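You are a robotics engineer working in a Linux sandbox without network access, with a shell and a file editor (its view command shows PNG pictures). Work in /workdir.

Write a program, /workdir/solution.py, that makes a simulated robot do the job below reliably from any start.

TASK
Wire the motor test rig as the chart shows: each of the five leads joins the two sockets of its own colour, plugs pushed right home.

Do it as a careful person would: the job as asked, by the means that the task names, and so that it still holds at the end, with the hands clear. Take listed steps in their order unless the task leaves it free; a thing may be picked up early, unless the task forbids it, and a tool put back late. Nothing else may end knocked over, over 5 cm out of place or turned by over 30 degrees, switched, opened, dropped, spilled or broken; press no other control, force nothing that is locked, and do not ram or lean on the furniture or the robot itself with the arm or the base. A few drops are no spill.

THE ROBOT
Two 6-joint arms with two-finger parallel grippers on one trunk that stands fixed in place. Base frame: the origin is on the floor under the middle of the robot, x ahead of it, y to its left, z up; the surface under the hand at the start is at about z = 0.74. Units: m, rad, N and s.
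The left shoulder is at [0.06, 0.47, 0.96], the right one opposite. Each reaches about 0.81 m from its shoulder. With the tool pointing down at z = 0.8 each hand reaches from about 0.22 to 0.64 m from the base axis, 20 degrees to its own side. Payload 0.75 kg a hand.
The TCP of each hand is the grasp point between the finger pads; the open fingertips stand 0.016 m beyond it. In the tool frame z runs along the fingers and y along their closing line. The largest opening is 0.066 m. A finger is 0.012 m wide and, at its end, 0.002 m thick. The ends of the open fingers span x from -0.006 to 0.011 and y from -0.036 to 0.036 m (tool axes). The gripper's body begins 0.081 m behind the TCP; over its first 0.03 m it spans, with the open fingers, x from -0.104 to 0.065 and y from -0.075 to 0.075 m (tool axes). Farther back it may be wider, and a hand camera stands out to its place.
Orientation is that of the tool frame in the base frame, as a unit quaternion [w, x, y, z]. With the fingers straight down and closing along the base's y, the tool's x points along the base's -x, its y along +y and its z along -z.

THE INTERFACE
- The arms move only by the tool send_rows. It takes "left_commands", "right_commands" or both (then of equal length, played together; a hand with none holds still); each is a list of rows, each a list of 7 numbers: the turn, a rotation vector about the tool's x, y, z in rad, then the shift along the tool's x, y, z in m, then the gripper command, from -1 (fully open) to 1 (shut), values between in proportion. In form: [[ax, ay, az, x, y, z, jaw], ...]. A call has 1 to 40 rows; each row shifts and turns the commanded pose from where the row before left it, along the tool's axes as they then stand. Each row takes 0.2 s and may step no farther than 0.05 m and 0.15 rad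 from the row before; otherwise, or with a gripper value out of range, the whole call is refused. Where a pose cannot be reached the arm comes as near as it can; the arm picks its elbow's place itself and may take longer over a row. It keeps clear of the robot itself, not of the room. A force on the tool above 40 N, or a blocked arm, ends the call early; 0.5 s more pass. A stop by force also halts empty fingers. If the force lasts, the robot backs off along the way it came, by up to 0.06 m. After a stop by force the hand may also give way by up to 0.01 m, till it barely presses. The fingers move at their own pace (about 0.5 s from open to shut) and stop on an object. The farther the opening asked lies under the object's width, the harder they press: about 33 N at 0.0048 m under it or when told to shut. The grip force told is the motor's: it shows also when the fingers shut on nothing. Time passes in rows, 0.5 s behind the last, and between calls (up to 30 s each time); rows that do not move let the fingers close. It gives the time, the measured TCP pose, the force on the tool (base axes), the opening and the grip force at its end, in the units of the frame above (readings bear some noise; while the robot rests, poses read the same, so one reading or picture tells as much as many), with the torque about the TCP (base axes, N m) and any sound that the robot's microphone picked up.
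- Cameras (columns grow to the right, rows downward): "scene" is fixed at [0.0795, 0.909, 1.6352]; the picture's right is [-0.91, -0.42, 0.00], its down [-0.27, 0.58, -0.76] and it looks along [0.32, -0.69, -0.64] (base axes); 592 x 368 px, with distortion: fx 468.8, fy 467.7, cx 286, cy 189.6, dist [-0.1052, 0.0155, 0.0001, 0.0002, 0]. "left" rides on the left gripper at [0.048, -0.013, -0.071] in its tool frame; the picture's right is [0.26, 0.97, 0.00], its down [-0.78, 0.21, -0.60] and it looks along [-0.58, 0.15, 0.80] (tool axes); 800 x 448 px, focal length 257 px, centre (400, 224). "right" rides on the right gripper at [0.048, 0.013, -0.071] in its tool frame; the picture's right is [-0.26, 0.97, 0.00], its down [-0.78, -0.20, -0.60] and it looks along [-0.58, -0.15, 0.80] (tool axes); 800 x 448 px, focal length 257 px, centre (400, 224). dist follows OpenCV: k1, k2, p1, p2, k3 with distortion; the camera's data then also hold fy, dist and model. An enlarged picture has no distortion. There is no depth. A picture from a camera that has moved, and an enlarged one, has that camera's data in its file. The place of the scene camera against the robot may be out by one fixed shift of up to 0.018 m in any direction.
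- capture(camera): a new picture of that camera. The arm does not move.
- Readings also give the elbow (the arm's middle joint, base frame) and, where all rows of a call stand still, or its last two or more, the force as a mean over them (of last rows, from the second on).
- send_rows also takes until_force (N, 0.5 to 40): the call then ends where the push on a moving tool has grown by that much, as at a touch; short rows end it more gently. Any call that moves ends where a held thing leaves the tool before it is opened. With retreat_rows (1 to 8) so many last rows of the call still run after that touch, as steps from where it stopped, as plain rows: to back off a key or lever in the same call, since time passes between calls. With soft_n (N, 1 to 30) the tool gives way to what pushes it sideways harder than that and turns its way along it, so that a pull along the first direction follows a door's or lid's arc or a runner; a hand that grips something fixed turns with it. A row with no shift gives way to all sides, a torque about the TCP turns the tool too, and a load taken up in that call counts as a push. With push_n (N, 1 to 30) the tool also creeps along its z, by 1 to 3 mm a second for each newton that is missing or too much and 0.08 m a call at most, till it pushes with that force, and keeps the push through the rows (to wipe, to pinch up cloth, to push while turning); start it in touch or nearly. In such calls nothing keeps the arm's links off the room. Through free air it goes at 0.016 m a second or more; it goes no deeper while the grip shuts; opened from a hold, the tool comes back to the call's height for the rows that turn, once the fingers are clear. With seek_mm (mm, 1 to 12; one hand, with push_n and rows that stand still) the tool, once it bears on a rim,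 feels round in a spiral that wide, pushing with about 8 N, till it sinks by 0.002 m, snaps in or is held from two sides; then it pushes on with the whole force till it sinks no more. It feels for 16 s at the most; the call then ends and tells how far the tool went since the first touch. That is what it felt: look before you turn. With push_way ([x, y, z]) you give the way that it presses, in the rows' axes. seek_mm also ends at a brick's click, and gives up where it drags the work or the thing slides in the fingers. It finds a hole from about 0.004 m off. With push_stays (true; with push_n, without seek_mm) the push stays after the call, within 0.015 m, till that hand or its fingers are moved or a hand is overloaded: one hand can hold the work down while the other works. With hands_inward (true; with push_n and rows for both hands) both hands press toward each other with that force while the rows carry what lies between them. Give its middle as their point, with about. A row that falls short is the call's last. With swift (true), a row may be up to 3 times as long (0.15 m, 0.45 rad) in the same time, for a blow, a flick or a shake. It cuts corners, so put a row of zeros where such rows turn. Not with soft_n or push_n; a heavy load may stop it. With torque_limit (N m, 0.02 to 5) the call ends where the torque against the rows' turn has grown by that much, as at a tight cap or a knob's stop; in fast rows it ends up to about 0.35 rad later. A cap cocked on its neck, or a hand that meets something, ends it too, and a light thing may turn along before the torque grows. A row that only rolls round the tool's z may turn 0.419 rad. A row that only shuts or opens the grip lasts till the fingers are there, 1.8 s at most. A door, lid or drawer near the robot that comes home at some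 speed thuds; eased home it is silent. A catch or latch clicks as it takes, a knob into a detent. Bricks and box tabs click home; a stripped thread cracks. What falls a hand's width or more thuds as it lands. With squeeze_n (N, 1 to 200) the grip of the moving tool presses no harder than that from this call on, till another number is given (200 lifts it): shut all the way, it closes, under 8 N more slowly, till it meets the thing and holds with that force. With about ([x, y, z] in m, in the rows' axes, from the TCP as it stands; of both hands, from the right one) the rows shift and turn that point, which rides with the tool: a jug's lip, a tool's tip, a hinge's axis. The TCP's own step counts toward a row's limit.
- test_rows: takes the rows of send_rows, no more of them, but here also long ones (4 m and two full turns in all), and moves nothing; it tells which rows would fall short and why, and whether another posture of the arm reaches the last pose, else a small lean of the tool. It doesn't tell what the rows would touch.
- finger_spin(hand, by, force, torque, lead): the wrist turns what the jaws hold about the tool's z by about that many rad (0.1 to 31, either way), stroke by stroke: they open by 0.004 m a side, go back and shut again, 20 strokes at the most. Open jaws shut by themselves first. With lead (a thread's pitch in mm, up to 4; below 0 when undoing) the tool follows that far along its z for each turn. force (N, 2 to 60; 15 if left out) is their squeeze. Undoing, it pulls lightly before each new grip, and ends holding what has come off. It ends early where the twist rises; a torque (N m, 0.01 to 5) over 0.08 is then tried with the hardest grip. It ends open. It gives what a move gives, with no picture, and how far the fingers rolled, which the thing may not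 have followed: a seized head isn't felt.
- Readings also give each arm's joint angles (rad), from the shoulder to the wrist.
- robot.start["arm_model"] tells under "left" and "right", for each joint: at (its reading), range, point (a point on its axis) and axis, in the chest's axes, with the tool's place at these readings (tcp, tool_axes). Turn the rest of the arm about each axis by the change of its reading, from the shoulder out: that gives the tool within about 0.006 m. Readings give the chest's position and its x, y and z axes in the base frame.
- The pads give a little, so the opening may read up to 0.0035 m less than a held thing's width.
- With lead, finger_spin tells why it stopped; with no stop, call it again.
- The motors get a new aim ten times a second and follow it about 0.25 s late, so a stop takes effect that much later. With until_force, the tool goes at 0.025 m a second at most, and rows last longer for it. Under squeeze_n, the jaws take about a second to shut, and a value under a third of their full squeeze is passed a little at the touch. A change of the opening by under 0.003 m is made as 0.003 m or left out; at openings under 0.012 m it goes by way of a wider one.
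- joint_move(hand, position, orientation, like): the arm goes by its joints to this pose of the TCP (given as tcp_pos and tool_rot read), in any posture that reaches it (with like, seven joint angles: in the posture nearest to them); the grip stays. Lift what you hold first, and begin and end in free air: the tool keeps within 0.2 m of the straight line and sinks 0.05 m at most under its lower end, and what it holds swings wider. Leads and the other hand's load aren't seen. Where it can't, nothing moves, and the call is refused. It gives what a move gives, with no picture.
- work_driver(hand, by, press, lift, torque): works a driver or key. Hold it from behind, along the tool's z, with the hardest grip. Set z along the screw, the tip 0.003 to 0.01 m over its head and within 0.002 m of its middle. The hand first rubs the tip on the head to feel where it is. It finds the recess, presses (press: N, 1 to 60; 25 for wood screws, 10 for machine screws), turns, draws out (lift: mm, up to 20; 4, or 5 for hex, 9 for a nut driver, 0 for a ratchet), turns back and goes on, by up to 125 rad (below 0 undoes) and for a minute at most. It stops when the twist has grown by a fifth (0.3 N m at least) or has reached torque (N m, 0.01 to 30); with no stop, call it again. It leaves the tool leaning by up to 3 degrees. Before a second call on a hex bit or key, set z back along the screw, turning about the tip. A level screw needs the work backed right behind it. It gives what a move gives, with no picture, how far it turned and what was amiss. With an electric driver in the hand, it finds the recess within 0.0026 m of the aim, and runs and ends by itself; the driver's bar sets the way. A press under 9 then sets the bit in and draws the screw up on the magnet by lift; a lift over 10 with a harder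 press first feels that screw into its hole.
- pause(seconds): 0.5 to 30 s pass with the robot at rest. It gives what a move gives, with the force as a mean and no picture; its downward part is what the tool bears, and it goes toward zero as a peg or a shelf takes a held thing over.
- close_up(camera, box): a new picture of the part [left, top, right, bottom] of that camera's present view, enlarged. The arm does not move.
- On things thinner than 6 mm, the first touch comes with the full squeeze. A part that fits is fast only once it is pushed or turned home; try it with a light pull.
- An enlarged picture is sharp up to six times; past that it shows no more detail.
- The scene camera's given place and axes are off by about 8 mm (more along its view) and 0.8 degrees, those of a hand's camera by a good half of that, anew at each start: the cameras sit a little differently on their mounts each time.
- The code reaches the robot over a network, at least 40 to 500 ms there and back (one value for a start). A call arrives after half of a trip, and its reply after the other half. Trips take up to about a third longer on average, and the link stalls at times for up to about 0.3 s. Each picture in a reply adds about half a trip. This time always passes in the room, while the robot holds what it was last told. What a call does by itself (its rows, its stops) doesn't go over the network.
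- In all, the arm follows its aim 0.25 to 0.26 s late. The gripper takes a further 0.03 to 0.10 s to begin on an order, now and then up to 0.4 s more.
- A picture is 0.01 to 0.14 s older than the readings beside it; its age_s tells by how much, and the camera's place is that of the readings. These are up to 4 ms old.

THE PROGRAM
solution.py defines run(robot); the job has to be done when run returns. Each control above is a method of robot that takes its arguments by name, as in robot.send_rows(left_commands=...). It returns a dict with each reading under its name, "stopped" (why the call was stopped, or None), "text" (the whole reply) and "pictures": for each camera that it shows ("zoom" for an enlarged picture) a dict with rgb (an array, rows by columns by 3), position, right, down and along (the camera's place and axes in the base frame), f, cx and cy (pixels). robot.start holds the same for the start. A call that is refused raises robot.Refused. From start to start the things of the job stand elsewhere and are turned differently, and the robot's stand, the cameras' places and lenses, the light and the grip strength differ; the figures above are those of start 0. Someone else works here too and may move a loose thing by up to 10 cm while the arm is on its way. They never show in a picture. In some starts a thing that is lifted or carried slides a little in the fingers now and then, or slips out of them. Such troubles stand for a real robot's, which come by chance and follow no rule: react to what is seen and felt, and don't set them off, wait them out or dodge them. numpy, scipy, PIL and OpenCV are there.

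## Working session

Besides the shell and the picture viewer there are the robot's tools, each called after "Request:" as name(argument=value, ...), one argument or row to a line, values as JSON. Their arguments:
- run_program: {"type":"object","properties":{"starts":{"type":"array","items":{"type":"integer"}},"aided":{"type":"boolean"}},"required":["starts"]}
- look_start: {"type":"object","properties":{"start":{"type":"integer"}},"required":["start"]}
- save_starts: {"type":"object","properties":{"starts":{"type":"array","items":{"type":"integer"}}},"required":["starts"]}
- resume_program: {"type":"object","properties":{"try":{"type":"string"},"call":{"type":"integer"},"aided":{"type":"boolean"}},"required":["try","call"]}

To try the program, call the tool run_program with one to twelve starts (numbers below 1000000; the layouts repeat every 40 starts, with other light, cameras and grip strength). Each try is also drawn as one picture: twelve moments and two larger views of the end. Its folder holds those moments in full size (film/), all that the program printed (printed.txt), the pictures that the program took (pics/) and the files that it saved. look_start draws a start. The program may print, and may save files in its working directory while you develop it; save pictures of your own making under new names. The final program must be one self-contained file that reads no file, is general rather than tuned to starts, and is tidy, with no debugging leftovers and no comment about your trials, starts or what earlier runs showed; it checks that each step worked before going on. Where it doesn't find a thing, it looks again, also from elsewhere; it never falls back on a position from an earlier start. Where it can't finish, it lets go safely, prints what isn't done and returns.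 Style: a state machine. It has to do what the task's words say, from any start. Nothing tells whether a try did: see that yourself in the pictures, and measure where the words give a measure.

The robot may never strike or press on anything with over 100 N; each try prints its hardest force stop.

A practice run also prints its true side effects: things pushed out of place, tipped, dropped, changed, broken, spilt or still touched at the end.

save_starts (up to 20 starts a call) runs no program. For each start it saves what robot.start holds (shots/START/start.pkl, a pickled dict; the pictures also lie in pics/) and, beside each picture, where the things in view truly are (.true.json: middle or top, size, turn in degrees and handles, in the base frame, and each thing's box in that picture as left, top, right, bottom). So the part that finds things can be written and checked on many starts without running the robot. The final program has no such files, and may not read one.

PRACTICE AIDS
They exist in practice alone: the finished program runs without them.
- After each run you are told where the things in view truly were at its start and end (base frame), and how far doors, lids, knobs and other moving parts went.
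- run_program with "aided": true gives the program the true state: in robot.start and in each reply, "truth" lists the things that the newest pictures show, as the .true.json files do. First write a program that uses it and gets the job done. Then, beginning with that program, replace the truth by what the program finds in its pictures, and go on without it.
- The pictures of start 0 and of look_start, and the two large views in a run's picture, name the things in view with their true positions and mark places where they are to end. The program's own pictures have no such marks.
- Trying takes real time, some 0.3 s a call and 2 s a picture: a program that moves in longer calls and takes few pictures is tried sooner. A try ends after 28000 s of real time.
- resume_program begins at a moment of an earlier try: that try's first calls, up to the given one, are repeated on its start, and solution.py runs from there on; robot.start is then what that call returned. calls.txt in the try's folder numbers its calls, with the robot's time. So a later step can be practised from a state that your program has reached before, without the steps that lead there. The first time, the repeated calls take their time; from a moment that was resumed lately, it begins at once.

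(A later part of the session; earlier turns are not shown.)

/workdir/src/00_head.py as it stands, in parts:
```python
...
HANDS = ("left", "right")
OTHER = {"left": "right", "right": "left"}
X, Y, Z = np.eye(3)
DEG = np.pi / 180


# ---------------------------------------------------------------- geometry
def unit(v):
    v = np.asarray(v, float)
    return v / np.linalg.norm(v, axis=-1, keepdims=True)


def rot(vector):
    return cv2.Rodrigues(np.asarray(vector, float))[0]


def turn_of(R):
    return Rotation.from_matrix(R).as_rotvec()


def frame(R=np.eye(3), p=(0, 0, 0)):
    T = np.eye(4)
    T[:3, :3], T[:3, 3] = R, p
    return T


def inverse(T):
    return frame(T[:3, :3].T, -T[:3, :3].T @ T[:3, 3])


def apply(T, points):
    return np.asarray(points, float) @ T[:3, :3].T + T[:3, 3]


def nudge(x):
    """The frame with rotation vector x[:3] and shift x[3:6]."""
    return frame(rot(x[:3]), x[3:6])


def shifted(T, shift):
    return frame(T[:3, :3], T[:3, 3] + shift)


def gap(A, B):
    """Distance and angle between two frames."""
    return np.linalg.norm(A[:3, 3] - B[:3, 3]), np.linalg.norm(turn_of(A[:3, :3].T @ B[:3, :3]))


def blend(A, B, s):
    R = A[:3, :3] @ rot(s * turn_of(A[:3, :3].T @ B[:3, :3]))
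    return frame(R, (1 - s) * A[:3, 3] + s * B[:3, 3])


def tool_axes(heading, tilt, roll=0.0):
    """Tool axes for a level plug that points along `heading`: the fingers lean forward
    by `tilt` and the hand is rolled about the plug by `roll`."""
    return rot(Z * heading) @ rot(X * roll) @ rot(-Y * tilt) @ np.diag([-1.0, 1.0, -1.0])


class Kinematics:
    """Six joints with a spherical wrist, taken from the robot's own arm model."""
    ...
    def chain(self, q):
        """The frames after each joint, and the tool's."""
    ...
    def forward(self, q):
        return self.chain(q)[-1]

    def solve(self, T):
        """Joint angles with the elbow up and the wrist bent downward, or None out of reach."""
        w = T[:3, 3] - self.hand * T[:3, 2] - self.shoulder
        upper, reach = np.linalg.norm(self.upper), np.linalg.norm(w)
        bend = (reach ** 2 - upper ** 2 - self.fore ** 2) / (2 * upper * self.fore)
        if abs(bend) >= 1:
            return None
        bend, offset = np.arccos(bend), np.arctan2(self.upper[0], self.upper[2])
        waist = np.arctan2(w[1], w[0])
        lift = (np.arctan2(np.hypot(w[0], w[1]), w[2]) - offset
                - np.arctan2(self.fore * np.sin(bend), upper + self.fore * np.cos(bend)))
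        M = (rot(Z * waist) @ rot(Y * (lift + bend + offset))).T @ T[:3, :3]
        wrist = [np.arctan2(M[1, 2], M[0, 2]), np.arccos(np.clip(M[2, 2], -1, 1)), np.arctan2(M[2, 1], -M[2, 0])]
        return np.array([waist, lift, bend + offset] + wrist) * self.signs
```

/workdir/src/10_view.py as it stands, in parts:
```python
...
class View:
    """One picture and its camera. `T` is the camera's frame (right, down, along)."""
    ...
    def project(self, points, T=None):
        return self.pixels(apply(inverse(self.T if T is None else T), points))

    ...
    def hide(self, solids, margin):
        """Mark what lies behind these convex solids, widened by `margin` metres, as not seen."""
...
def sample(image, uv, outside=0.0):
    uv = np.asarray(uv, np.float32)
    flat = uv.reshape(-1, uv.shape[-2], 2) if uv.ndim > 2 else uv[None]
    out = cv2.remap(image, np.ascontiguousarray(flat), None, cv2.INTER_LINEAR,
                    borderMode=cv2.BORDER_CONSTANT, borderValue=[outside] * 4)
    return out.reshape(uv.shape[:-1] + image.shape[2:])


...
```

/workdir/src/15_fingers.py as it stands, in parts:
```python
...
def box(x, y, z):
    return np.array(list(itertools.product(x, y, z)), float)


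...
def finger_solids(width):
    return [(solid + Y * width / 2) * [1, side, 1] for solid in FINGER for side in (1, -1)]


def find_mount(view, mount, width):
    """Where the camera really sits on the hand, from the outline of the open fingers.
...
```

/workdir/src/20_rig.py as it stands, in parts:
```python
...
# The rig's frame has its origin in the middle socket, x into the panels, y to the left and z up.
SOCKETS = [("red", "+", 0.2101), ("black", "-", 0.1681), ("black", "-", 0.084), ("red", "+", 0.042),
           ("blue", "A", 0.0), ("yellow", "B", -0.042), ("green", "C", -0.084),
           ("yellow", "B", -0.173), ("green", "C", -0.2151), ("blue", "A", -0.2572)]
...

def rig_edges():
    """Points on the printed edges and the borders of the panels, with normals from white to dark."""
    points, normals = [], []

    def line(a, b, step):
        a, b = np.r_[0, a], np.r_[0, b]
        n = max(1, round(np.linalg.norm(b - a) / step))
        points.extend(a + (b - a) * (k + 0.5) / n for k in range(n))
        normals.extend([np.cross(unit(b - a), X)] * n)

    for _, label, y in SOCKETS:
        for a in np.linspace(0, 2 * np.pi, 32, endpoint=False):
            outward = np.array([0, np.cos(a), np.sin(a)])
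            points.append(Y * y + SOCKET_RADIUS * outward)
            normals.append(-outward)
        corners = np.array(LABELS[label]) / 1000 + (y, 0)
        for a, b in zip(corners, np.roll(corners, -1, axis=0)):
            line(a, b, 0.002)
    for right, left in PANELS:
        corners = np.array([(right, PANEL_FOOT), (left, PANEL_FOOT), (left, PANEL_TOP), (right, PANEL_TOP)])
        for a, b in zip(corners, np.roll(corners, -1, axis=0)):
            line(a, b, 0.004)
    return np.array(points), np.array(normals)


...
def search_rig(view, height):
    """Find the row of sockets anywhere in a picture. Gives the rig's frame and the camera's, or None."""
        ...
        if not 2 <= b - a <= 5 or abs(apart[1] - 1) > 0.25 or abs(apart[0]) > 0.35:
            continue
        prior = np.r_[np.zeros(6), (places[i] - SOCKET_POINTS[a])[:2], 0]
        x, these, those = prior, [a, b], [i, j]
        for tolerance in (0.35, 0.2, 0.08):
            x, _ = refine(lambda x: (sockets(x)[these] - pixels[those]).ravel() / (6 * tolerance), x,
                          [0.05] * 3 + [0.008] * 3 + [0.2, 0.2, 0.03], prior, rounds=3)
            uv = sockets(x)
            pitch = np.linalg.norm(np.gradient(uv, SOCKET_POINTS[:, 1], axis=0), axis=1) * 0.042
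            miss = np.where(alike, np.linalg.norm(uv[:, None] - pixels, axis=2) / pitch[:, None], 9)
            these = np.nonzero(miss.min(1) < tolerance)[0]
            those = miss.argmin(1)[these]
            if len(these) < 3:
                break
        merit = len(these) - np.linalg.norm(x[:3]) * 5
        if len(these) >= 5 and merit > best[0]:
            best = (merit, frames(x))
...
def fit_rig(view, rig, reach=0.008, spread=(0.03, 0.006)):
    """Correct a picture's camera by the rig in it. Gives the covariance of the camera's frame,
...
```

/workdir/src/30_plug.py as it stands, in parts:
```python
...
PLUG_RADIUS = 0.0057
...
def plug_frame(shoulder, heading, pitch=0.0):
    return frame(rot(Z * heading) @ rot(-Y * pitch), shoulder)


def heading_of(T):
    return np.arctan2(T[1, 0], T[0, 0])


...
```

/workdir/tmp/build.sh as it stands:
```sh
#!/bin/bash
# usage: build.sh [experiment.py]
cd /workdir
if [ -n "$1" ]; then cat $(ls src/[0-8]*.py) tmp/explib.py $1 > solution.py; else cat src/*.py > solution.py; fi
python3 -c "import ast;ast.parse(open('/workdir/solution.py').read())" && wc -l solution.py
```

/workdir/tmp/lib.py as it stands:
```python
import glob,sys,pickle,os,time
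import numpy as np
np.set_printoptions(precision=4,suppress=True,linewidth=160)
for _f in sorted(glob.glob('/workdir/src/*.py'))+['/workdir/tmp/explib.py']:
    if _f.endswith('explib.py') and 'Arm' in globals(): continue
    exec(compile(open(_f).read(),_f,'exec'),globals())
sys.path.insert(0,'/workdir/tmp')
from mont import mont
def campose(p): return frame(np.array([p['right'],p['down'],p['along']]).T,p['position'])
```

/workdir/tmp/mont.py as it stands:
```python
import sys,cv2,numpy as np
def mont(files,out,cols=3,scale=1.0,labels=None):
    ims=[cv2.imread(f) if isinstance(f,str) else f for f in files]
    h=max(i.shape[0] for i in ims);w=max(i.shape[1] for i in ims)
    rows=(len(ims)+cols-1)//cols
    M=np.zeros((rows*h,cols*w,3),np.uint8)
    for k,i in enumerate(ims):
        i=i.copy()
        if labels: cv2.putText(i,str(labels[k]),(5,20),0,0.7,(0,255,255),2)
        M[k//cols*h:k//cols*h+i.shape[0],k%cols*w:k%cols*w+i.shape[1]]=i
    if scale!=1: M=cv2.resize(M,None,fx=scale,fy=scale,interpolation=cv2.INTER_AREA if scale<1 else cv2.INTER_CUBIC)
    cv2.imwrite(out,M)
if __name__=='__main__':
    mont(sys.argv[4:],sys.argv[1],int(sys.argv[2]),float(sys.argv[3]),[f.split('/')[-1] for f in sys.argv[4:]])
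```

```bash
cd /workdir && python3 - <<'E'
s=open('src/20_rig.py').read()
a=s.index('SOCKETS = ['); b=s.index('def rig_edges')
new='''SOCKETS = [("red", "+", 0.205), ("black", "-", 0.164), ("black", "-", 0.082), ("red", "+", 0.041),
           ("blue", "A", 0.0), ("yellow", "B", -0.041), ("green", "C", -0.082),
           ("yellow", "B", -0.169), ("green", "C", -0.210), ("blue", "A", -0.251)]
COLOURS = ("black", "red", "yellow", "green", "blue")
SOCKET_POINTS = np.array([[0, y, 0] for _, _, y in SOCKETS])
SOCKET_PITCH = 0.041
SOCKET_RADIUS = 0.0096
SOCKET_HEIGHT = 0.036
PANELS = [(0.1331, 0.2355), (-0.1114, 0.1114), (-0.2812, -0.1382)]
PANEL_TOP, PANEL_FOOT = 0.0283, -0.0275
RIG_SOLIDS = [box((-0.003, 0.10), (-0.305, 0.26), (-0.036, -0.027)), box((0, 0.095), (-0.283, 0.237), (-0.03, 0.03)),
              box((0.02, 0.075), (-0.06, 0.06), (0.03, 0.05)), box((0.02, 0.075), (-0.255, -0.175), (0.03, 0.07))]
# Outlines of the labels over the sockets, as (y, z) in mm.
LABELS = {
    "-": [(4.0, 23.7), (4.0, 20.5), (-3.4, 20.5), (-3.4, 23.7)],
    "+": [(1.2, 23.8), (1.2, 20.5), (4.4, 20.5), (4.4, 18.7), (1.2, 18.7), (1.2, 15.5), (-0.7, 15.5), (-0.7, 18.7),
          (-3.9, 18.7), (-3.9, 20.5), (-0.7, 20.5), (-0.7, 23.8)],
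    "A": [(1.5, 23.6), (4.7, 14.5), (3.0, 14.5), (2.2, 16.8), (-1.4, 16.8), (-2.2, 14.5), (-4.0, 14.5), (-0.7, 23.6)],
    "B": [(4.1, 23.6), (4.1, 14.4), (-1.2, 14.4), (-3.1, 15.2), (-4.0, 16.9), (-3.4, 18.6), (-2.2, 19.3),
          (-3.4, 20.8), (-3.2, 22.5), (-1.0, 23.6)],
    "C": [(1.3, 23.8), (3.4, 22.6), (4.5, 20.1), (4.3, 17.0), (2.6, 14.9), (0.2, 14.2), (-2.4, 14.8), (-4.0, 16.8),
          (-2.6, 17.4), (-1.2, 15.9), (1.3, 16.0), (2.6, 17.7), (2.6, 20.4), (1.2, 22.3), (-1.1, 22.3), (-2.6, 21.0),
          (-3.9, 21.4), (-3.0, 23.0), (-1.3, 23.7)],
}


'''
s=s[:a]+new+s[b:]
s=s.replace('axis=1) * 0.042','axis=1) * SOCKET_PITCH')
open('src/20_rig.py','w').write(s)
E
cat > src/40_arm.py <<'E'


# ---------------------------------------------------------------- the arms

class Arm:
    """One arm. Its joints read a little off, so it knows its pose both as read and as it really is."""

    def __init__(self, hand, start):
        self.hand, self.side = hand, 1 if hand == "left" else -1
        self.kinematics = Kinematics(start["arm_model"][hand], np.array(start["chest position"]))
        self.take(start)
        self.command, self.jaw = self.read, -1.0
        view = View(start["pictures"][hand])
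        self.lens = inverse(self.read) @ view.read
        self.mount, self.mount_share = find_mount(view, self.lens, self.width)
        self.errors = np.zeros(12)

    def take(self, reply):
        w, x, y, z = reply[self.hand + "_tool_rot"]
        self.read = frame(Rotation.from_quat([x, y, z, w]).as_matrix(), reply[self.hand + "_tcp_pos"])
        self.width = reply[self.hand + "_gripper_width"]
        self.force = np.array(reply[self.hand + "_ft_force"])

    @property
    def camera(self):
        """The camera's frame in the tool's."""
        return nudge(self.errors[6:]) @ self.mount

    @property
    def joints(self):
        return self.kinematics.solve(self.read, True) + self.errors[:6]

    @property
    def pose(self):
        return self.kinematics.forward(self.joints)

    def as_read(self, pose):
        return self.kinematics.forward(self.kinematics.solve(pose, True) - self.errors[:6])

    def camera_slopes(self, q):
        """The camera's frame at these joint readings, and how each of the errors turns and shifts it."""
        frames = self.kinematics.chain(q + self.errors[:6])
        tool = frames[-1]
        axes = [F[:3, k] * sign for F, k, sign in zip(frames, (2, 1, 1, 2, 1, 2), self.kinematics.signs)]
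        camera = tool @ self.camera
        return camera, slopes(camera, axes + list(tool[:3, :3].T), [F[:3, 3] for F in frames] + [tool[:3, 3]] * 2,
                              tool[:3, :3].T)


def slopes(T, axes, pivots, ways):
    """How the frame T turns and shifts, in its own axes, with turns about `axes` and shifts along `ways`."""
    turns = np.vstack([axes, np.zeros_like(ways)])
    shifts = np.vstack([np.cross(axes, T[:3, 3] - np.array(pivots)), ways])
    return np.hstack([turns @ T[:3, :3], shifts @ T[:3, :3]]).T


class Calibration:
    """The rig's place and both arms' errors, fitted to all the views of the rig so far."""
    SPREAD = np.r_[0.05, 0.1, 0.1, 0.002, np.tile([0.02, 0.02, 0.02, 0.05, 0.03, 0.05] + [0.006] * 3 + [0.0012] * 3, 2)]
    NOISE = np.diag([0.002] * 3 + [0.0006] * 3) ** 2

    def __init__(self, arms, rig):
        self.arms, self.sights = arms, []
        self.prior = np.r_[0, rig[:2, 3], TABLE + SOCKET_HEIGHT, np.zeros(24)]
        self.x, self.covariance = self.prior, np.diag(self.SPREAD ** 2)

    @property
    def rig(self):
        return frame(rot(Z * self.x[0]), self.x[1:4])

    def predict(self, arm, q):
        """The camera's frame in the rig's, and its slopes."""
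        camera, by_arm = arm.camera_slopes(q)
        J, k = np.zeros((6, 28)), 4 + 12 * HANDS.index(arm.hand)
        J[:, :4], J[:, k:k + 12] = -slopes(camera, [Z], [self.x[1:4]], np.eye(3)), by_arm
        return inverse(self.rig) @ camera, J

    def doubt(self, arm, q):
        """Covariance of the camera's frame against the rig."""
        J = self.predict(arm, q)[1]
        return J @ self.covariance @ J.T + self.NOISE

    def add(self, arm, q, camera, covariance):
        """Take in one more view, unless it goes against the others."""
        seen = inverse(self.rig) @ camera
        miss = difference(self.predict(arm, q)[0], seen)
        if miss @ np.linalg.solve(self.doubt(arm, q) + covariance, miss) > 40:
            return False
        self.sights.append((arm, q, seen, np.linalg.inv(covariance + self.NOISE)))
        for _ in range(3):
            H, g = np.diag(self.SPREAD ** -2), (self.prior - self.x) / self.SPREAD ** 2
            for arm, q, seen, weight in self.sights:
                predicted, J = self.predict(arm, q)
                miss = difference(predicted, seen)
                if seen is not self.sights[-1][2] or _:
                    weight = weight / (1 + miss @ weight @ miss / 20)
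                H, g = H + J.T @ weight @ J, g + J.T @ weight @ miss
            self.covariance = np.linalg.inv(H)
            self.x = self.x + self.covariance @ g
            for hand, errors in zip(HANDS, self.x[4:].reshape(2, 12)):
                self.arms[hand].errors = errors
        return True
E
python3 - <<'E'
s=open('/workdir/src/00_head.py').read()
s=s.replace('''def blend(A, B, s):''','''def difference(A, B):
    """The turn and the shift from one frame to another, in the first one's axes."""
    D = inverse(A) @ B
    return np.r_[turn_of(D[:3, :3]), D[:3, 3]]


def blend(A, B, s):''')
s=s.replace('''    def solve(self, T):
        """Joint angles with the elbow up and the wrist bent downward, or None out of reach."""''','''    def solve(self, T, nearest=False):
        """Joint angles with the elbow up and the wrist bent downward; out of reach None, or the nearest."""''')
s=s.replace('''        if abs(bend) >= 1:
            return None
        bend, offset = np.arccos(bend),''','''        if abs(bend) >= 1 and not nearest:
            return None
        bend, offset = np.arccos(np.clip(bend, -1, 1)),''')
s=s.replace("DEG = np.pi / 180\n","DEG = np.pi / 180\nTABLE = 0.74\n")
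open('/workdir/src/00_head.py','w').write(s)
s=open('/workdir/tmp/lib.py').read()
s=s.replace("    if _f.endswith('explib.py') and 'Arm' in globals(): continue\n","")
open('/workdir/tmp/lib.py','w').write(s)
E
cat > tmp/c1.py <<'E'
exec(open('tmp/lib.py').read())
for s in (1,4,7):
    L=pickle.load(open(f'runs/006_start{s}/log.pkl','rb')); st=pickle.load(open(f'shots/{s}/start.pkl','rb'))
    arms={h:Arm(h,st) for h in HANDS}; cal=None; print(s,[a.mount_share for a in arms.values()])
    n={h:0 for h in HANDS}
    for p in L:
        if p['tag']: continue
        h=p['cam']; n[h]+=1
        if n[h]>12: continue
        a=arms[h]; v=View(p); q=a.kinematics.solve(v.read@inverse(a.lens)); tool=a.kinematics.forward(q+a.errors[:6]); v.T=tool@a.camera
        v.hide([apply(tool,k) for k in finger_solids(.066)],0.0007); t=time.time()
        if cal is None:
            rig,v.T=search_rig(v,0.776); cal=Calibration(arms,rig); guess=v.T; reach=0.004; sp=(0.05,0.02)
        else:
            D=cal.doubt(a,q); guess=v.T
            d=np.linalg.norm(v.T[:3,3]-cal.rig[:3,3])
            reach=min(0.02,2.5*np.sqrt(np.trace(D[:2,:2])*d*d+np.trace(D[3:5,3:5]))); sp=(0.03,0.01)
            if n[h]==1:
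                rig,T=search_rig(v,0.776); v.T=cal.rig@inverse(rig)@T; reach=0.004
        C=fit_rig(v,cal.rig,reach,sp)
        if C is None: print(h,'none',reach); continue
        mid=apply(inverse(v.T),cal.rig[:3,3]); e=(apply(guess,mid)-cal.rig[:3,3])*1000; et=(v.T@inverse(a.camera)-tool)[:3,3]*1000
        ok=cal.add(a,q,v.T,C) if v.rig_share>0.7 else None
        print(h,n[h],'reach %.1f share %.2f'%(reach*1000,v.rig_share),ok,np.round(e,1),np.round(et,1),'%.1fs'%(time.time()-t))
    print(cal.x[:4],np.round(cal.x[4:].reshape(2,12)*1000,1))
E
python3 tmp/c1.py
```

```text
1 [np.float64(0.9833333333333333), np.float64(0.875)]
left 1 reach 4.0 share 0.92 True [-0.1  0.1  0.1] [-2.5 -0.7 -8.5] 0.2s
left 2 reach 10.2 share 0.97 True [-4.8  0.2 -3.4] [5.  0.1 3.6] 0.1s
left 3 reach 7.1 share 0.91 True [-4.   0.9  0.9] [ 3.5 -1.4 -1.4] 0.0s
left 4 reach 5.4 share 0.96 True [-1.1 -0.5  0.3] [ 0.2  0.4 -1.6] 0.0s
left 5 reach 4.3 share 0.94 True [-1.  -0.6 -0.6] [0.9 0.5 0.2] 0.0s
left 6 reach 3.6 share 0.97 True [ 0.4  0.5 -1.2] [-0.3 -0.5  1.3] 0.0s
left 7 reach 4.2 share 0.98 True [-1.6 -0.4 -0.5] [ 1.1 -0.5  0.7] 0.0s
left 8 reach 4.1 share 0.94 True [-0.5  0.3  0.4] [ 0.9  0.  -0.5] 0.0s
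left 9 reach 4.1 share 0.95 True [-0.2 -1.2 -0.2] [0.5 1.2 1.6] 0.0s
left 10 reach 4.4 share 0.93 True [0.3 0.3 0.2] [-0.4 -0.1 -0.5] 0.0s
left 11 reach 2.9 share 0.96 True [ 0.  -0.3 -0.7] [-0.2  0.2  0.4] 0.0s
left 12 reach 3.0 share 0.99 True [-0.1  0.2 -0.8] [ 0.  -0.2  0.5] 0.0s
right 1 reach 4.0 share 0.89 True [ 5.   9.4 -4. ] [-7.3 -8.2  2.5] 0.2s
right 2 reach 8.3 share 0.96 True [ 2.1 -3.8  1.6] [-1.4  3.5 -0.9] 0.1s
right 3 reach 5.9 share 0.90 True [0.6 1.  1.7] [ 0.4 -1.3 -0.5] 0.0s
right 4 reach 3.5 share 0.96 True [-0.5 -0.5  0.1] [ 0.4  0.5 -0.1] 0.0s
right 5 reach 3.5 share 0.93 True [ 0.7  0.2 -0.3] [-0.9 -0.1 -0.1] 0.0s
right 6 reach 3.8 share 0.92 True [-0.2  0.1 -0.3] [ 0.6 -0.9  0.5] 0.0s
right 7 reach 3.9 share 0.88 True [ 0.7  0.6 -0.2] [-0.7 -0.9  0.2] 0.0s
right 8 reach 3.5 share 0.89 True [1.2 1.  0.5] [-0.6 -0.5  0. ] 0.0s
right 9 reach 3.3 share 0.92 True [-0.7  0.2  0.8] [ 1.2 -0.1 -0.3] 0.0s
right 10 reach 3.5 share 0.90 True [0.8 0.2 0.1] [-0.2 -0.1  2.2] 0.0s
right 11 reach 3.3 share 0.96 True [-1.2 -0.3 -0. ] [ 1.2  0.3 -0. ] 0.0s
right 12 reach 3.3 share 0.96 True [-0.1 -0.9 -0.6] [0.3 0.6 0.4] 0.0s
[ 0.002   0.4957 -0.0376  0.7812] [[-18.6  -9.1   6.2  59.2  -2.3 -32.7   3.4  -4.6   0.5  -0.9   0.3   0.5]
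 [  2.1 -11.8   2.5  -8.9   3.3  73.7  -2.    0.6   1.1  -0.7  -0.6   1.4]]
4 [np.float64(0.8583333333333333), np.float64(0.825)]
left 1 reach 4.0 share 0.88 True [-0.1 -0.1  0.1] [-8.4 -0.6 -1.3] 0.1s
left 2 reach 5.6 share 0.88 True [-4.6  0.9 -1.7] [ 3.5 -1.2  0.6] 0.0s
left 3 reach 11.7 share 0.80 True [-4.1 -1.2  2.6] [ 4.   1.3 -3.2] 0.0s
left 4 reach 5.3 share 0.78 True [-0.3 -1.2  1.1] [-0.4  1.  -2.1] 0.0s
left 5 reach 5.4 share 0.89 True [-1.4  0.  -1.8] [ 0.9 -1.5 -0.5] 0.0s
left 6 reach 4.2 share 0.80 True [-1.4 -1.  -0.5] [ 1.2  0.7 -0.2] 0.0s
left 7 reach 3.3 share 0.87 True [-0.4  0.1 -1. ] [ 0.4 -0.2  0.9] 0.0s
left 8 reach 4.0 share 0.89 True [-1.3 -0.7 -1.1] [1.6 1.5 0.3] 0.0s
left 9 reach 4.0 share 0.90 True [-0.6 -1.5 -0.7] [0.8 1.1 2.5] 0.0s
left 10 reach 4.4 share 0.83 True [0.3 0.6 0.9] [-0.3 -0.5 -1. ] 0.0s
left 11 reach 3.0 share 0.85 True [-0.1 -0.7 -0.3] [-0.5  0.6 -0.4] 0.0s
left 12 reach 3.3 share 0.85 True [-0.   0.7  0. ] [-0.1 -0.1 -0. ] 0.0s
right 1 reach 4.0 share 0.94 True [-13.9  -7.3  -6.3] [6.  5.3 1.5] 0.2s
right 2 reach 11.0 share 0.99 True [-4.7  2.6 -2.8] [ 3.8 -2.3  2. ] 0.1s
right 3 reach 4.5 share 0.98 True [-1.9  1.1  0.5] [ 1.9 -1.  -0.3] 0.0s
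right 4 reach 4.1 share 0.98 True [-0.7  0.4  0.8] [ 0.7  0.  -0.5] 0.0s
right 5 reach 4.9 share 0.97 True [-0.3  1.2 -0.3] [-0.4 -0.4 -0. ] 0.0s
right 6 reach 3.5 share 0.99 True [-0.1 -0.5 -0.3] [-0.4  0.1 -0.5] 0.0s
right 7 reach 3.6 share 0.96 True [-0.8  0.7  0.3] [ 0.2 -0.1  0.3] 0.0s
right 8 reach 5.2 share 0.94 True [0.2 1.1 1.6] [-1.  -0.  -0.5] 0.0s
right 9 reach 3.8 share 0.97 True [-0.6  0.9 -0.8] [ 0.7 -0.8  1.5] 0.0s
right 10 reach 3.8 share 0.95 True [-0.  -0.4 -0.2] [-0.4 -0.2 -1.2] 0.0s
right 11 reach 3.3 share 0.98 True [ 0.4 -1.1 -0.9] [-1.   0.6 -0.1] 0.0s
right 12 reach 3.0 share 0.99 True [-0.3 -0.3 -0.8] [0.1 0.1 0. ] 0.0s
[0.0011 0.4449 0.0639 0.78  ] [[ 14.    3.2  -7.5 -34.1   4.6 -21.1  -9.5  -7.8   0.3  -0.7   0.1   1. ]
 [  5.7   2.1   0.4 -26.3   5.1  70.4  -1.5  -3.8   1.   -0.5  -0.1   0.3]]
7 [np.float64(0.925), np.float64(0.9333333333333333)]
left 1 reach 4.0 share 0.95 True [-0.6  0.2  0.4] [-1.5  0.2 -7.5] 0.1s
left 2 reach 8.7 share 0.96 True [-1.3  3.5  0.1] [ 1.9 -3.4  1.4] 0.0s
left 3 reach 12.0 share 0.90 True [ 2.4  2.5 -2.3] [-1.7 -1.7  1.9] 0.0s
left 4 reach 4.3 share 0.97 True [ 0.   0.3 -1.1] [ 0.3 -0.1  1.9] 0.0s
left 5 reach 4.4 share 1.00 True [0.6 0.9 0.5] [-0.6 -1.   0.1] 0.0s
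left 6 reach 4.2 share 0.91 True [ 2.1 -0.7 -1.3] [-2.3  0.4  1.3] 0.0s
left 7 reach 4.1 share 0.91 True [ 0.1  0.7 -0.1] [ 0.2 -0.6  1.2] 0.0s
left 8 reach 3.8 share 0.91 True [-0.7  0.1 -0.2] [0.9 0.2 0.4] 0.0s
left 9 reach 3.5 share 0.96 True [-0.2 -0.4  0.4] [ 0.4  0.7 -0.6] 0.0s
left 10 reach 4.0 share 0.96 True [ 0.3  0.3 -0.4] [-0.3 -0.2  0.3] 0.0s
left 11 reach 3.2 share 0.97 True [-0.1 -0.2 -0.2] [0.2 0.3 0.2] 0.0s
left 12 reach 3.7 share 0.96 True [-0.1  0.2 -0.4] [ 0.9 -0.1  3.3] 0.0s
right 1 reach 4.0 share 0.94 True [-7.8 38.7 -2.9] [ -0.2 -15.1  -3.5] 0.2s
right 2 reach 10.7 share 0.99 True [-12.6   1.3  -4.8] [9.3 0.2 3.6] 0.1s
right 3 reach 5.4 share 0.99 True [-1.   0.7  0.2] [ 1.5 -0.5  0.7] 0.0s
right 4 reach 6.4 share 0.96 True [-0.4 -1.3  0.2] [-0.3  1.  -1.3] 0.0s
right 5 reach 5.3 share 1.00 True [-0.9 -0.9 -1.2] [0.5 0.8 0.8] 0.0s
right 6 reach 4.3 share 0.97 True [-1.   0.8 -0.5] [ 0.6 -0.5  0.5] 0.0s
right 7 reach 4.4 share 0.90 True [ 0.4  0.5 -0.1] [-0.4 -0.4  0.3] 0.0s
right 8 reach 3.6 share 0.89 True [-0.9 -0.1 -0.6] [1.  0.2 0.7] 0.0s
right 9 reach 4.0 share 0.94 True [ 0.6 -0.6  0.7] [-0.8  0.3 -1.7] 0.1s
right 10 reach 3.5 share 0.92 True [-0.5 -0.7 -0.1] [0.9 0.4 0.7] 0.0s
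right 11 reach 3.1 share 0.97 True [ 0.2 -0.1  0.3] [-0.2  0.3 -0.3] 0.0s
right 12 reach 3.2 share 0.99 True [ 0.3  0.3 -0.3] [-0.4 -0.   0.2] 0.0s
[-0.0076  0.5365 -0.0912  0.7797] [[ -5.8  -3.9  -2.1  51.   23.   10.4   1.9  -1.5  -0.1  -1.   -0.1   0.4]
 [  5.9   4.3  -8.3 -47.9  78.6  36.    0.3  -3.6   0.5  -0.6  -0.5   1.1]]
```

```bash
cd /workdir && cat > src/50_station.py <<'E'


# ---------------------------------------------------------------- moving and looking

def stance(arm, pose):
    """A pose as position, heading, tilt and roll, with the heading counted from the arm's own direction."""
    heading, roll, lean = Rotation.from_matrix(pose[:3, :3] @ np.diag([-1.0, 1.0, -1.0])).as_euler("ZXY")
    out = pose[:3, 3] - arm.kinematics.hand * pose[:3, 2] - arm.kinematics.shoulder
    waist = np.arctan2(out[1], out[0])
    return np.r_[pose[:3, 3], waist + (heading - waist + np.pi) % (2 * np.pi) - np.pi, -lean, roll]


def way(arm, start, end, step=0.035):
    """Poses along the straight way from one pose to another, without the first."""
    a, b = stance(arm, start), stance(arm, end)
    n = int(np.ceil(max(np.linalg.norm((b - a)[:3]) / step, np.linalg.norm((b - a)[3:]) / 0.11, 1)))
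    return [frame(tool_axes(*s[3:]), s[:3]) for s in np.linspace(a, b, n + 1)[1:]]


def aimed(arm, target, heading, tilt, distance, pixel, roll=0.0):
    """The pose that shows `target` at a distance in the direction `pixel` (right, down; per unit along)."""
    R = tool_axes(heading, tilt, roll)
    return frame(R, target - R @ apply(arm.camera, distance * unit([*pixel, 1])))


class Station:
    """The robot with its two arms and their cameras."""

    def __init__(self, robot):
        self.robot = robot
        self.arms = {hand: Arm(hand, robot.start) for hand in HANDS}
        self.calibration = None

    @property
    def rig(self):
        return self.calibration.rig

    def send(self, arm, rows, **options):
        reply = self.robot.send_rows(**{arm.hand + "_commands": [[*map(float, row), arm.jaw] for row in rows]}, **options)
        for each in self.arms.values():
            each.take(reply)
        if reply["stopped"] or "push_n" in options:
            arm.command = arm.read
        return reply

    def steer(self, arm, commands, rest=0, **options):
        """Lead the commanded pose through these poses. True if the arm wasn't stopped."""
        rows = []
        for command in commands:
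            n = int(np.ceil(max(*np.divide(gap(arm.command, command), (0.048, 0.145)), 1)))
            steps = [blend(arm.command, command, k / n) for k in range(n + 1)]
            rows += [difference(a, b) for a, b in zip(steps, steps[1:])]
            arm.command = command
        rows += [np.zeros(6)] * rest
        return not any(self.send(arm, rows[k:k + 40], **options)["stopped"] for k in range(0, len(rows), 40))

    def move(self, arm, *poses, step=0.035, rest=1, **options):
        start, path = arm.pose, []
        for pose in poses:
            path += way(arm, start, pose, step)
            start = pose
        return self.steer(arm, [arm.as_read(pose) for pose in path], rest, **options)

    def look(self, arm, target=None, size=0.0):
        """A picture from a hand, whole or enlarged to show `size` metres round a target."""
        if target is None:
            picture = self.robot.capture(camera=arm.hand)["pictures"][arm.hand]
        else:
            picture = self.robot.close_up(camera=arm.hand, box=arm.window(target, size))["pictures"]["zoom"]
        view = View(picture)
        view.joints = arm.kinematics.solve(view.read @ inverse(arm.lens), True)
        self.place(view, arm)
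        return view

    def place(self, view, arm):
        tool = arm.kinematics.forward(view.joints + arm.errors[:6])
        view.T = tool @ arm.camera
        view.hide([apply(tool @ nudge(arm.errors[6:]), solid) for solid in finger_solids(arm.width)], 0.0007)

    def calibrate(self, view, arm):
        """Use the rig in a picture to correct its camera and the arms' errors. True if that went well."""
        guess, distance = view.T, np.linalg.norm(view.T[:3, 3] - self.rig[:3, 3])
        doubt = np.diag(self.calibration.doubt(arm, view.joints))
        reach = 2.5 * np.sqrt(doubt[:2].sum() * distance ** 2 + doubt[3:5].sum())
        if reach > 0.015:
            found = search_rig(view, self.rig[2, 3])
            if found:
                view.T, reach = self.rig @ inverse(found[0]) @ found[1], 0.004
        covariance = fit_rig(view, self.rig, min(reach, 0.02), (0.03, 0.01))
        if covariance is not None and view.rig_share > 0.7 and self.calibration.add(arm, view.joints, view.T, covariance):
            return True
        view.T = guess
        return False
E
python3 - <<'E'
s=open('/workdir/src/40_arm.py').read()
s=s.replace('''        self.errors = np.zeros(12)

''','''        self.errors = np.zeros(12)
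        self.optics = view.f[0], view.centre + 0.5, np.array([view.width, view.height])

''',1)
s=s.replace('''    def camera_slopes(self, q):''','''    def window(self, target, size):
        """The part of the camera's picture that shows `size` metres round a target."""
        f, centre, whole = self.optics
        local = apply(inverse(self.pose @ self.camera), target)
        half = whole * np.clip(f * size / max(local[2], 0.01) / whole[1], 1 / 12, 1 / 2)
        middle = np.clip(centre + f * local[:2] / max(local[2], 0.01), half, whole - half)
        return [float(edge) for edge in (*(middle - half), *(middle + half))]

    def camera_slopes(self, q):''')
open('/workdir/src/40_arm.py','w').write(s)
E
cat > tmp/explib.py <<'E'
import pickle
np.set_printoptions(precision=4,suppress=True,linewidth=160)
def reading_pose(r,h):
    q=r[h+'_tool_rot']; return frame(Rotation.from_quat(list(q[1:])+[q[0]]).as_matrix(),r[h+'_tcp_pos'])
def joints(r,h): return np.array(r[h+'_joint angles'])[[0,1,3,4,5,6]]
class Rec:
    """records all calls"""
    def __init__(s,robot): s._r=robot; s.start=robot.start; s.Refused=robot.Refused; s.log=[]; s.st=None; s.truth=robot.start.get('truth')
    def __getattr__(s,n):
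        f=getattr(s._r,n)
        def g(**k):
            r=f(**k); d=dict(r); 
            if r.get('truth'): s.truth=r['truth']
            s.log.append(dict(name=n,args=k,reply=d,cmd=s.st and {h:a.command for h,a in s.st.arms.items()})); return r
        return g
    def save(s): pickle.dump(dict(start=dict(s.start),log=s.log),open('log.pkl','wb'))
def survey(st):
    for a in st.arms.values():
        st.move(a,frame(tool_axes(0,0),[0.28,0.42*a.side,1.0]))
    for a in st.arms.values():
        s=a.side
        st.move(a,aimed(a,np.array([0.5,0,0.78]),-20*s*DEG,35*DEG,0.36,(0.04,-0.5)),rest=3); v=st.look(a)
        if st.calibration is None:
            rig,T=search_rig(v,TABLE+SOCKET_HEIGHT); st.calibration=Calibration(st.arms,rig)
        ok=[st.calibrate(v,a)]
        for y,hd,tl,d,px in((0.08,0,25,0.2,(0,-0.45)),(0.1,-70,25,0.22,(1.0,-0.45)),(0.02,60,15,0.22,(-1.0,-0.45)),(0.0,0,35,0.13,(0,-0.4))):
            T=aimed(a,apply(st.rig,[0,y*s,0]),hd*s*DEG,tl*DEG,d,(-px[0]*s,px[1])); 
            q=a.kinematics.solve(T); print(T[:3,3],q)
            if q is None or T[2,3]<0.81: continue
            st.move(a,T,rest=3); ok.append(st.calibrate(st.look(a),a))
        print(ok,st.calibration.x[:4],np.round(a.errors*1000,1))
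        st.move(a,shifted(a.pose,0.08*Z),frame(tool_axes(0,0),[0.28,0.42*a.side,1.0]))
E
cat > tmp/c2.py <<'E'
exec(open('tmp/lib.py').read())
st=pickle.load(open('shots/0/start.pkl','rb'))
for h in HANDS:
    a=Arm(h,st); s=a.side
    for rig in ([0.55,0.0,0.78],[0.44,0.1,0.78],[0.55,-0.1*s,0.78]):
      for y,hd,tl,d,px in((0.08,0,25,0.2,(0,-0.45)),(0.1,-70,25,0.22,(1.0,-0.45)),(0.02,60,15,0.22,(-1.0,-0.45)),(0.0,0,35,0.13,(0,-0.4))):
        T=aimed(a,np.add(rig,[0,y*s,0]),hd*s*DEG,tl*DEG,d,(-px[0]*s,px[1])); print(h,T[:3,3]-rig,a.kinematics.solve(T))
E
python3 tmp/c2.py
```

```text
left [-0.0515  0.0872  0.1131] [ 0.8246  0.6723  1.181  -0.3741  1.0143  0.9799]
left [0.122  0.2115 0.0678] None
left [ 0.1273 -0.0276  0.0964] None
left [-0.0225  0.0099  0.0509] [ 0.9167  1.0308  0.7711 -0.5654  1.0153  1.1414]
left [-0.0515  0.0872  0.1131] [ 0.8591  0.2202  1.9363 -0.4881  0.751   1.1804]
left [0.122  0.2115 0.0678] [ 0.1661  0.5959  1.4839  0.4897  0.8976 -1.3333]
left [ 0.1273 -0.0276  0.0964] None
left [-0.0225  0.0099  0.0509] [ 0.9776  0.5372  1.732  -0.846   0.6884  1.5994]
left [-0.0515  0.0872  0.1131] None
left [0.122  0.2115 0.0678] None
left [ 0.1273 -0.0276  0.0964] None
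left [-0.0225  0.0099  0.0509] None
right [-0.0506 -0.0809  0.1159] [ 0.8313  0.6886  1.142  -0.3709  1.0379  0.9772]
right [ 0.1164 -0.2084  0.0705] None
right [0.1333 0.0301 0.0989] None
right [-0.0224 -0.0035  0.0536] [ 0.923   1.0579  0.7085 -0.5559  1.0487  1.1254]
right [-0.0506 -0.0809  0.1159] [ 1.1066  0.7736  0.9859 -0.4163  1.207   1.2221]
right [ 0.1164 -0.2084  0.0705] [ 0.5431  0.819   1.0564  0.3334  0.9451 -0.8313]
right [0.1333 0.0301 0.0989] None
right [-0.0224 -0.0035  0.0536] None
right [-0.0506 -0.0809  0.1159] None
right [ 0.1164 -0.2084  0.0705] None
right [0.1333 0.0301 0.0989] None
right [-0.0224 -0.0035  0.0536] None
```

```bash
cd /workdir && python3 - <<'E'
s=open('/workdir/src/40_arm.py').read()
s=s.replace('''    def window(self, target, size):''','''    def ease(self, pose):
        """How far the nearest joint is from its limit at this pose, in rad; below zero out of reach."""
        q = self.kinematics.solve(pose)
        if q is None:
            return -1.0
        low, high = self.kinematics.limits.T
        return min((q - low).min(), (high - q).min(), q[2] - 0.4, q[4] - 0.15)

    def window(self, target, size):''')
open('/workdir/src/40_arm.py','w').write(s)
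s=open('/workdir/tmp/explib.py').read()
s=s[:s.index('def survey')]
s+='''def survey(st):
    for a in st.arms.values():
        st.move(a,frame(tool_axes(0,0),[0.28,0.42*a.side,1.0]))
    for a in st.arms.values():
        s=a.side
        st.move(a,aimed(a,np.array([0.5,0,0.78]),-20*s*DEG,35*DEG,0.36,(0.04,-0.5)),rest=3); v=st.look(a)
        if st.calibration is None:
            rig,T=search_rig(v,TABLE+SOCKET_HEIGHT); st.calibration=Calibration(st.arms,rig)
        ok=[st.calibrate(v,a)]
        cands=[]
        for x,y,z,hd,tl in itertools.product((0.1,0.17,0.24),(0,0.12,0.24),(0.05,0.1),(-90,-45,0,45,90),(20,35)):
            T=frame(tool_axes(hd*DEG,tl*DEG),[st.rig[0,3]-x,y*s,st.rig[2,3]+z])
            if a.ease(T)>0.15 and (sample(v.free,v.project(apply(st.rig,SOCKET_POINTS),T@a.camera))>0).sum()>=5: cands.append(T)
        for k in range(5):
            T=max(cands,key=lambda T:np.linalg.slogdet(st.calibration.doubt(a,a.kinematics.solve(T)))[1])
            cands=[c for c in cands if c is not T]
            st.move(a,T,rest=3); v=st.look(a); g=v.T; ok.append(st.calibrate(v,a)); print(np.round(stance(a,T),2),np.round(difference(g,v.T)*1000,1),getattr(v,'rig_share',0))
        print(ok,st.calibration.x[:4],np.round(a.errors*1000,1))
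        st.move(a,shifted(a.pose,0.08*Z),frame(tool_axes(0,0),[0.28,0.42*a.side,1.0]))
def true_plugs(truth):
    out=[]
    for t in truth:
        if t['name'].endswith('plug'):
            c=t['name'].split()[0]; ends=[e for l in truth if l['name']==c+' lead' for e in l['corners']]
            if not ends: continue
            e=min(ends,key=lambda e:np.linalg.norm(np.subtract(e,t['centre']))); d=np.subtract(t['centre'],e)
            hd=np.arctan2(d[1],d[0]); out.append((c,plug_frame(np.array(t['centre'])+0.011*unit(d*[1,1,0]),hd)))
    return out
def settle(st,a,T,tol=0.0007,n=6):
    for k in range(n):
        R=a.as_read(T); e=difference(a.read,R); print('   settle',np.round((T-a.pose)[:3,3]*1000,1),np.round(e[:3]/DEG,2))
        if np.linalg.norm(e[3:])<tol: break
        st.steer(a,[a.command@nudge(e)],rest=2)
'''
open('/workdir/tmp/explib.py','w').write(s)
E
cat > tmp/e3.py <<'E'
def run(robot):
    robot=Rec(robot)
    try: go(robot)
    finally: robot.save()
def go(robot):
    st=robot.st=Station(robot); survey(st)
    robot.capture(camera='scene'); plugs=true_plugs(robot.truth); print(len(plugs))
    best=None
    for c,P in plugs:
        for k,(sc,_,y) in enumerate(SOCKETS):
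            if sc!=c or P[0,3]>st.rig[0,3]-0.1: continue
            S=st.rig@frame(p=[0,y,0])
            for a in st.arms.values():
                for tilt in(25,30,35):
                    R=tool_axes(0,tilt*DEG); G=frame(R,np.array([-0.015,0,-0.0047])-R@[0.009,0,0.015])
                    e=min(a.ease(P@G),a.ease(S@G),a.ease(shifted(P@G,0.08*Z)))
                    if best is None or e>best[0]: best=(e,c,P,S,a,G,tilt,k)
    e,c,P,S,a,G,tilt,k=best; print(e,c,P[:3,3],heading_of(P)/DEG,a.hand,tilt,k); o=st.arms[OTHER[a.hand]]
    P[2,3]=st.rig[2,3]-SOCKET_HEIGHT+PLUG_RADIUS-0.004
    st.move(a,shifted(P@G,0.12*Z),shifted(P@G,0.05*Z),rest=3); st.look(a); st.look(a,P[:3,3],0.04)
    a.jaw=0.25; st.move(a,shifted(P@G,0.012*Z),rest=2); settle(st,a,shifted(P@G,0.012*Z)); st.look(a)
    for dz in (0.006,0.003,0.001,0.0,-0.001,-0.002):
        st.move(a,shifted(P@G,dz*Z),rest=2) if 0 else st.steer(a,[shifted(a.command,(shifted(P@G,dz*Z)-a.pose)[:3,3])],rest=2)
        print(dz,np.round((a.pose-P@G)[:3,3]*1000,1),a.force)
    a.jaw=1; st.steer(a,[],rest=5); print('width',a.width,np.round((a.pose-P@G)[:3,3]*1000,1)); st.look(a)
    pre=S@frame(p=[-0.03,0,0])@G
    st.move(a,shifted(a.pose,0.07*Z),shifted(pre,[-0.03,0,0.04]),pre,rest=2); print('width',a.width); settle(st,a,pre)
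    v=st.look(a); g=v.T; print(st.calibrate(v,a),np.round(difference(g,v.T)*1000,1))
    for d in(0.16,0.2,0.25,0.3):
        T=aimed(o,S[:3,3]-0.02*X,-o.side*60*DEG,35*DEG,d,(0,-0.35))
        if o.ease(T)>0.05: break
    print('observer',d,T[:3,3]); st.move(o,shifted(T,0.05*Z),T,rest=3)
    v=st.look(o); print(st.calibrate(v,o)); settle(st,a,pre); st.look(o,S[:3,3]-0.02*X,0.04)
    near=S@frame(p=[-0.02,0,0])@G; settle(st,a,near); st.look(o,S[:3,3]-0.02*X,0.04)
    r=st.send(a,[np.zeros(6)]*3,push_n=20,seek_mm=4,push_way=[float(x) for x in G[:3,:3].T@X]); print(r['text']); print(np.round((a.pose-S@G)[:3,3]*1000,1))
    st.look(o,S[:3,3]-0.02*X,0.04)
    a.jaw=0.25; st.steer(a,[],rest=3); st.look(o,S[:3,3]-0.02*X,0.04)
    st.move(a,shifted(a.pose,[-0.01,0,0.05]),rest=2); st.look(o,S[:3,3]-0.02*X,0.04); st.look(o); robot.capture(camera='scene')
E
tmp/build.sh tmp/e3.py
```

```text
849 solution.py
```

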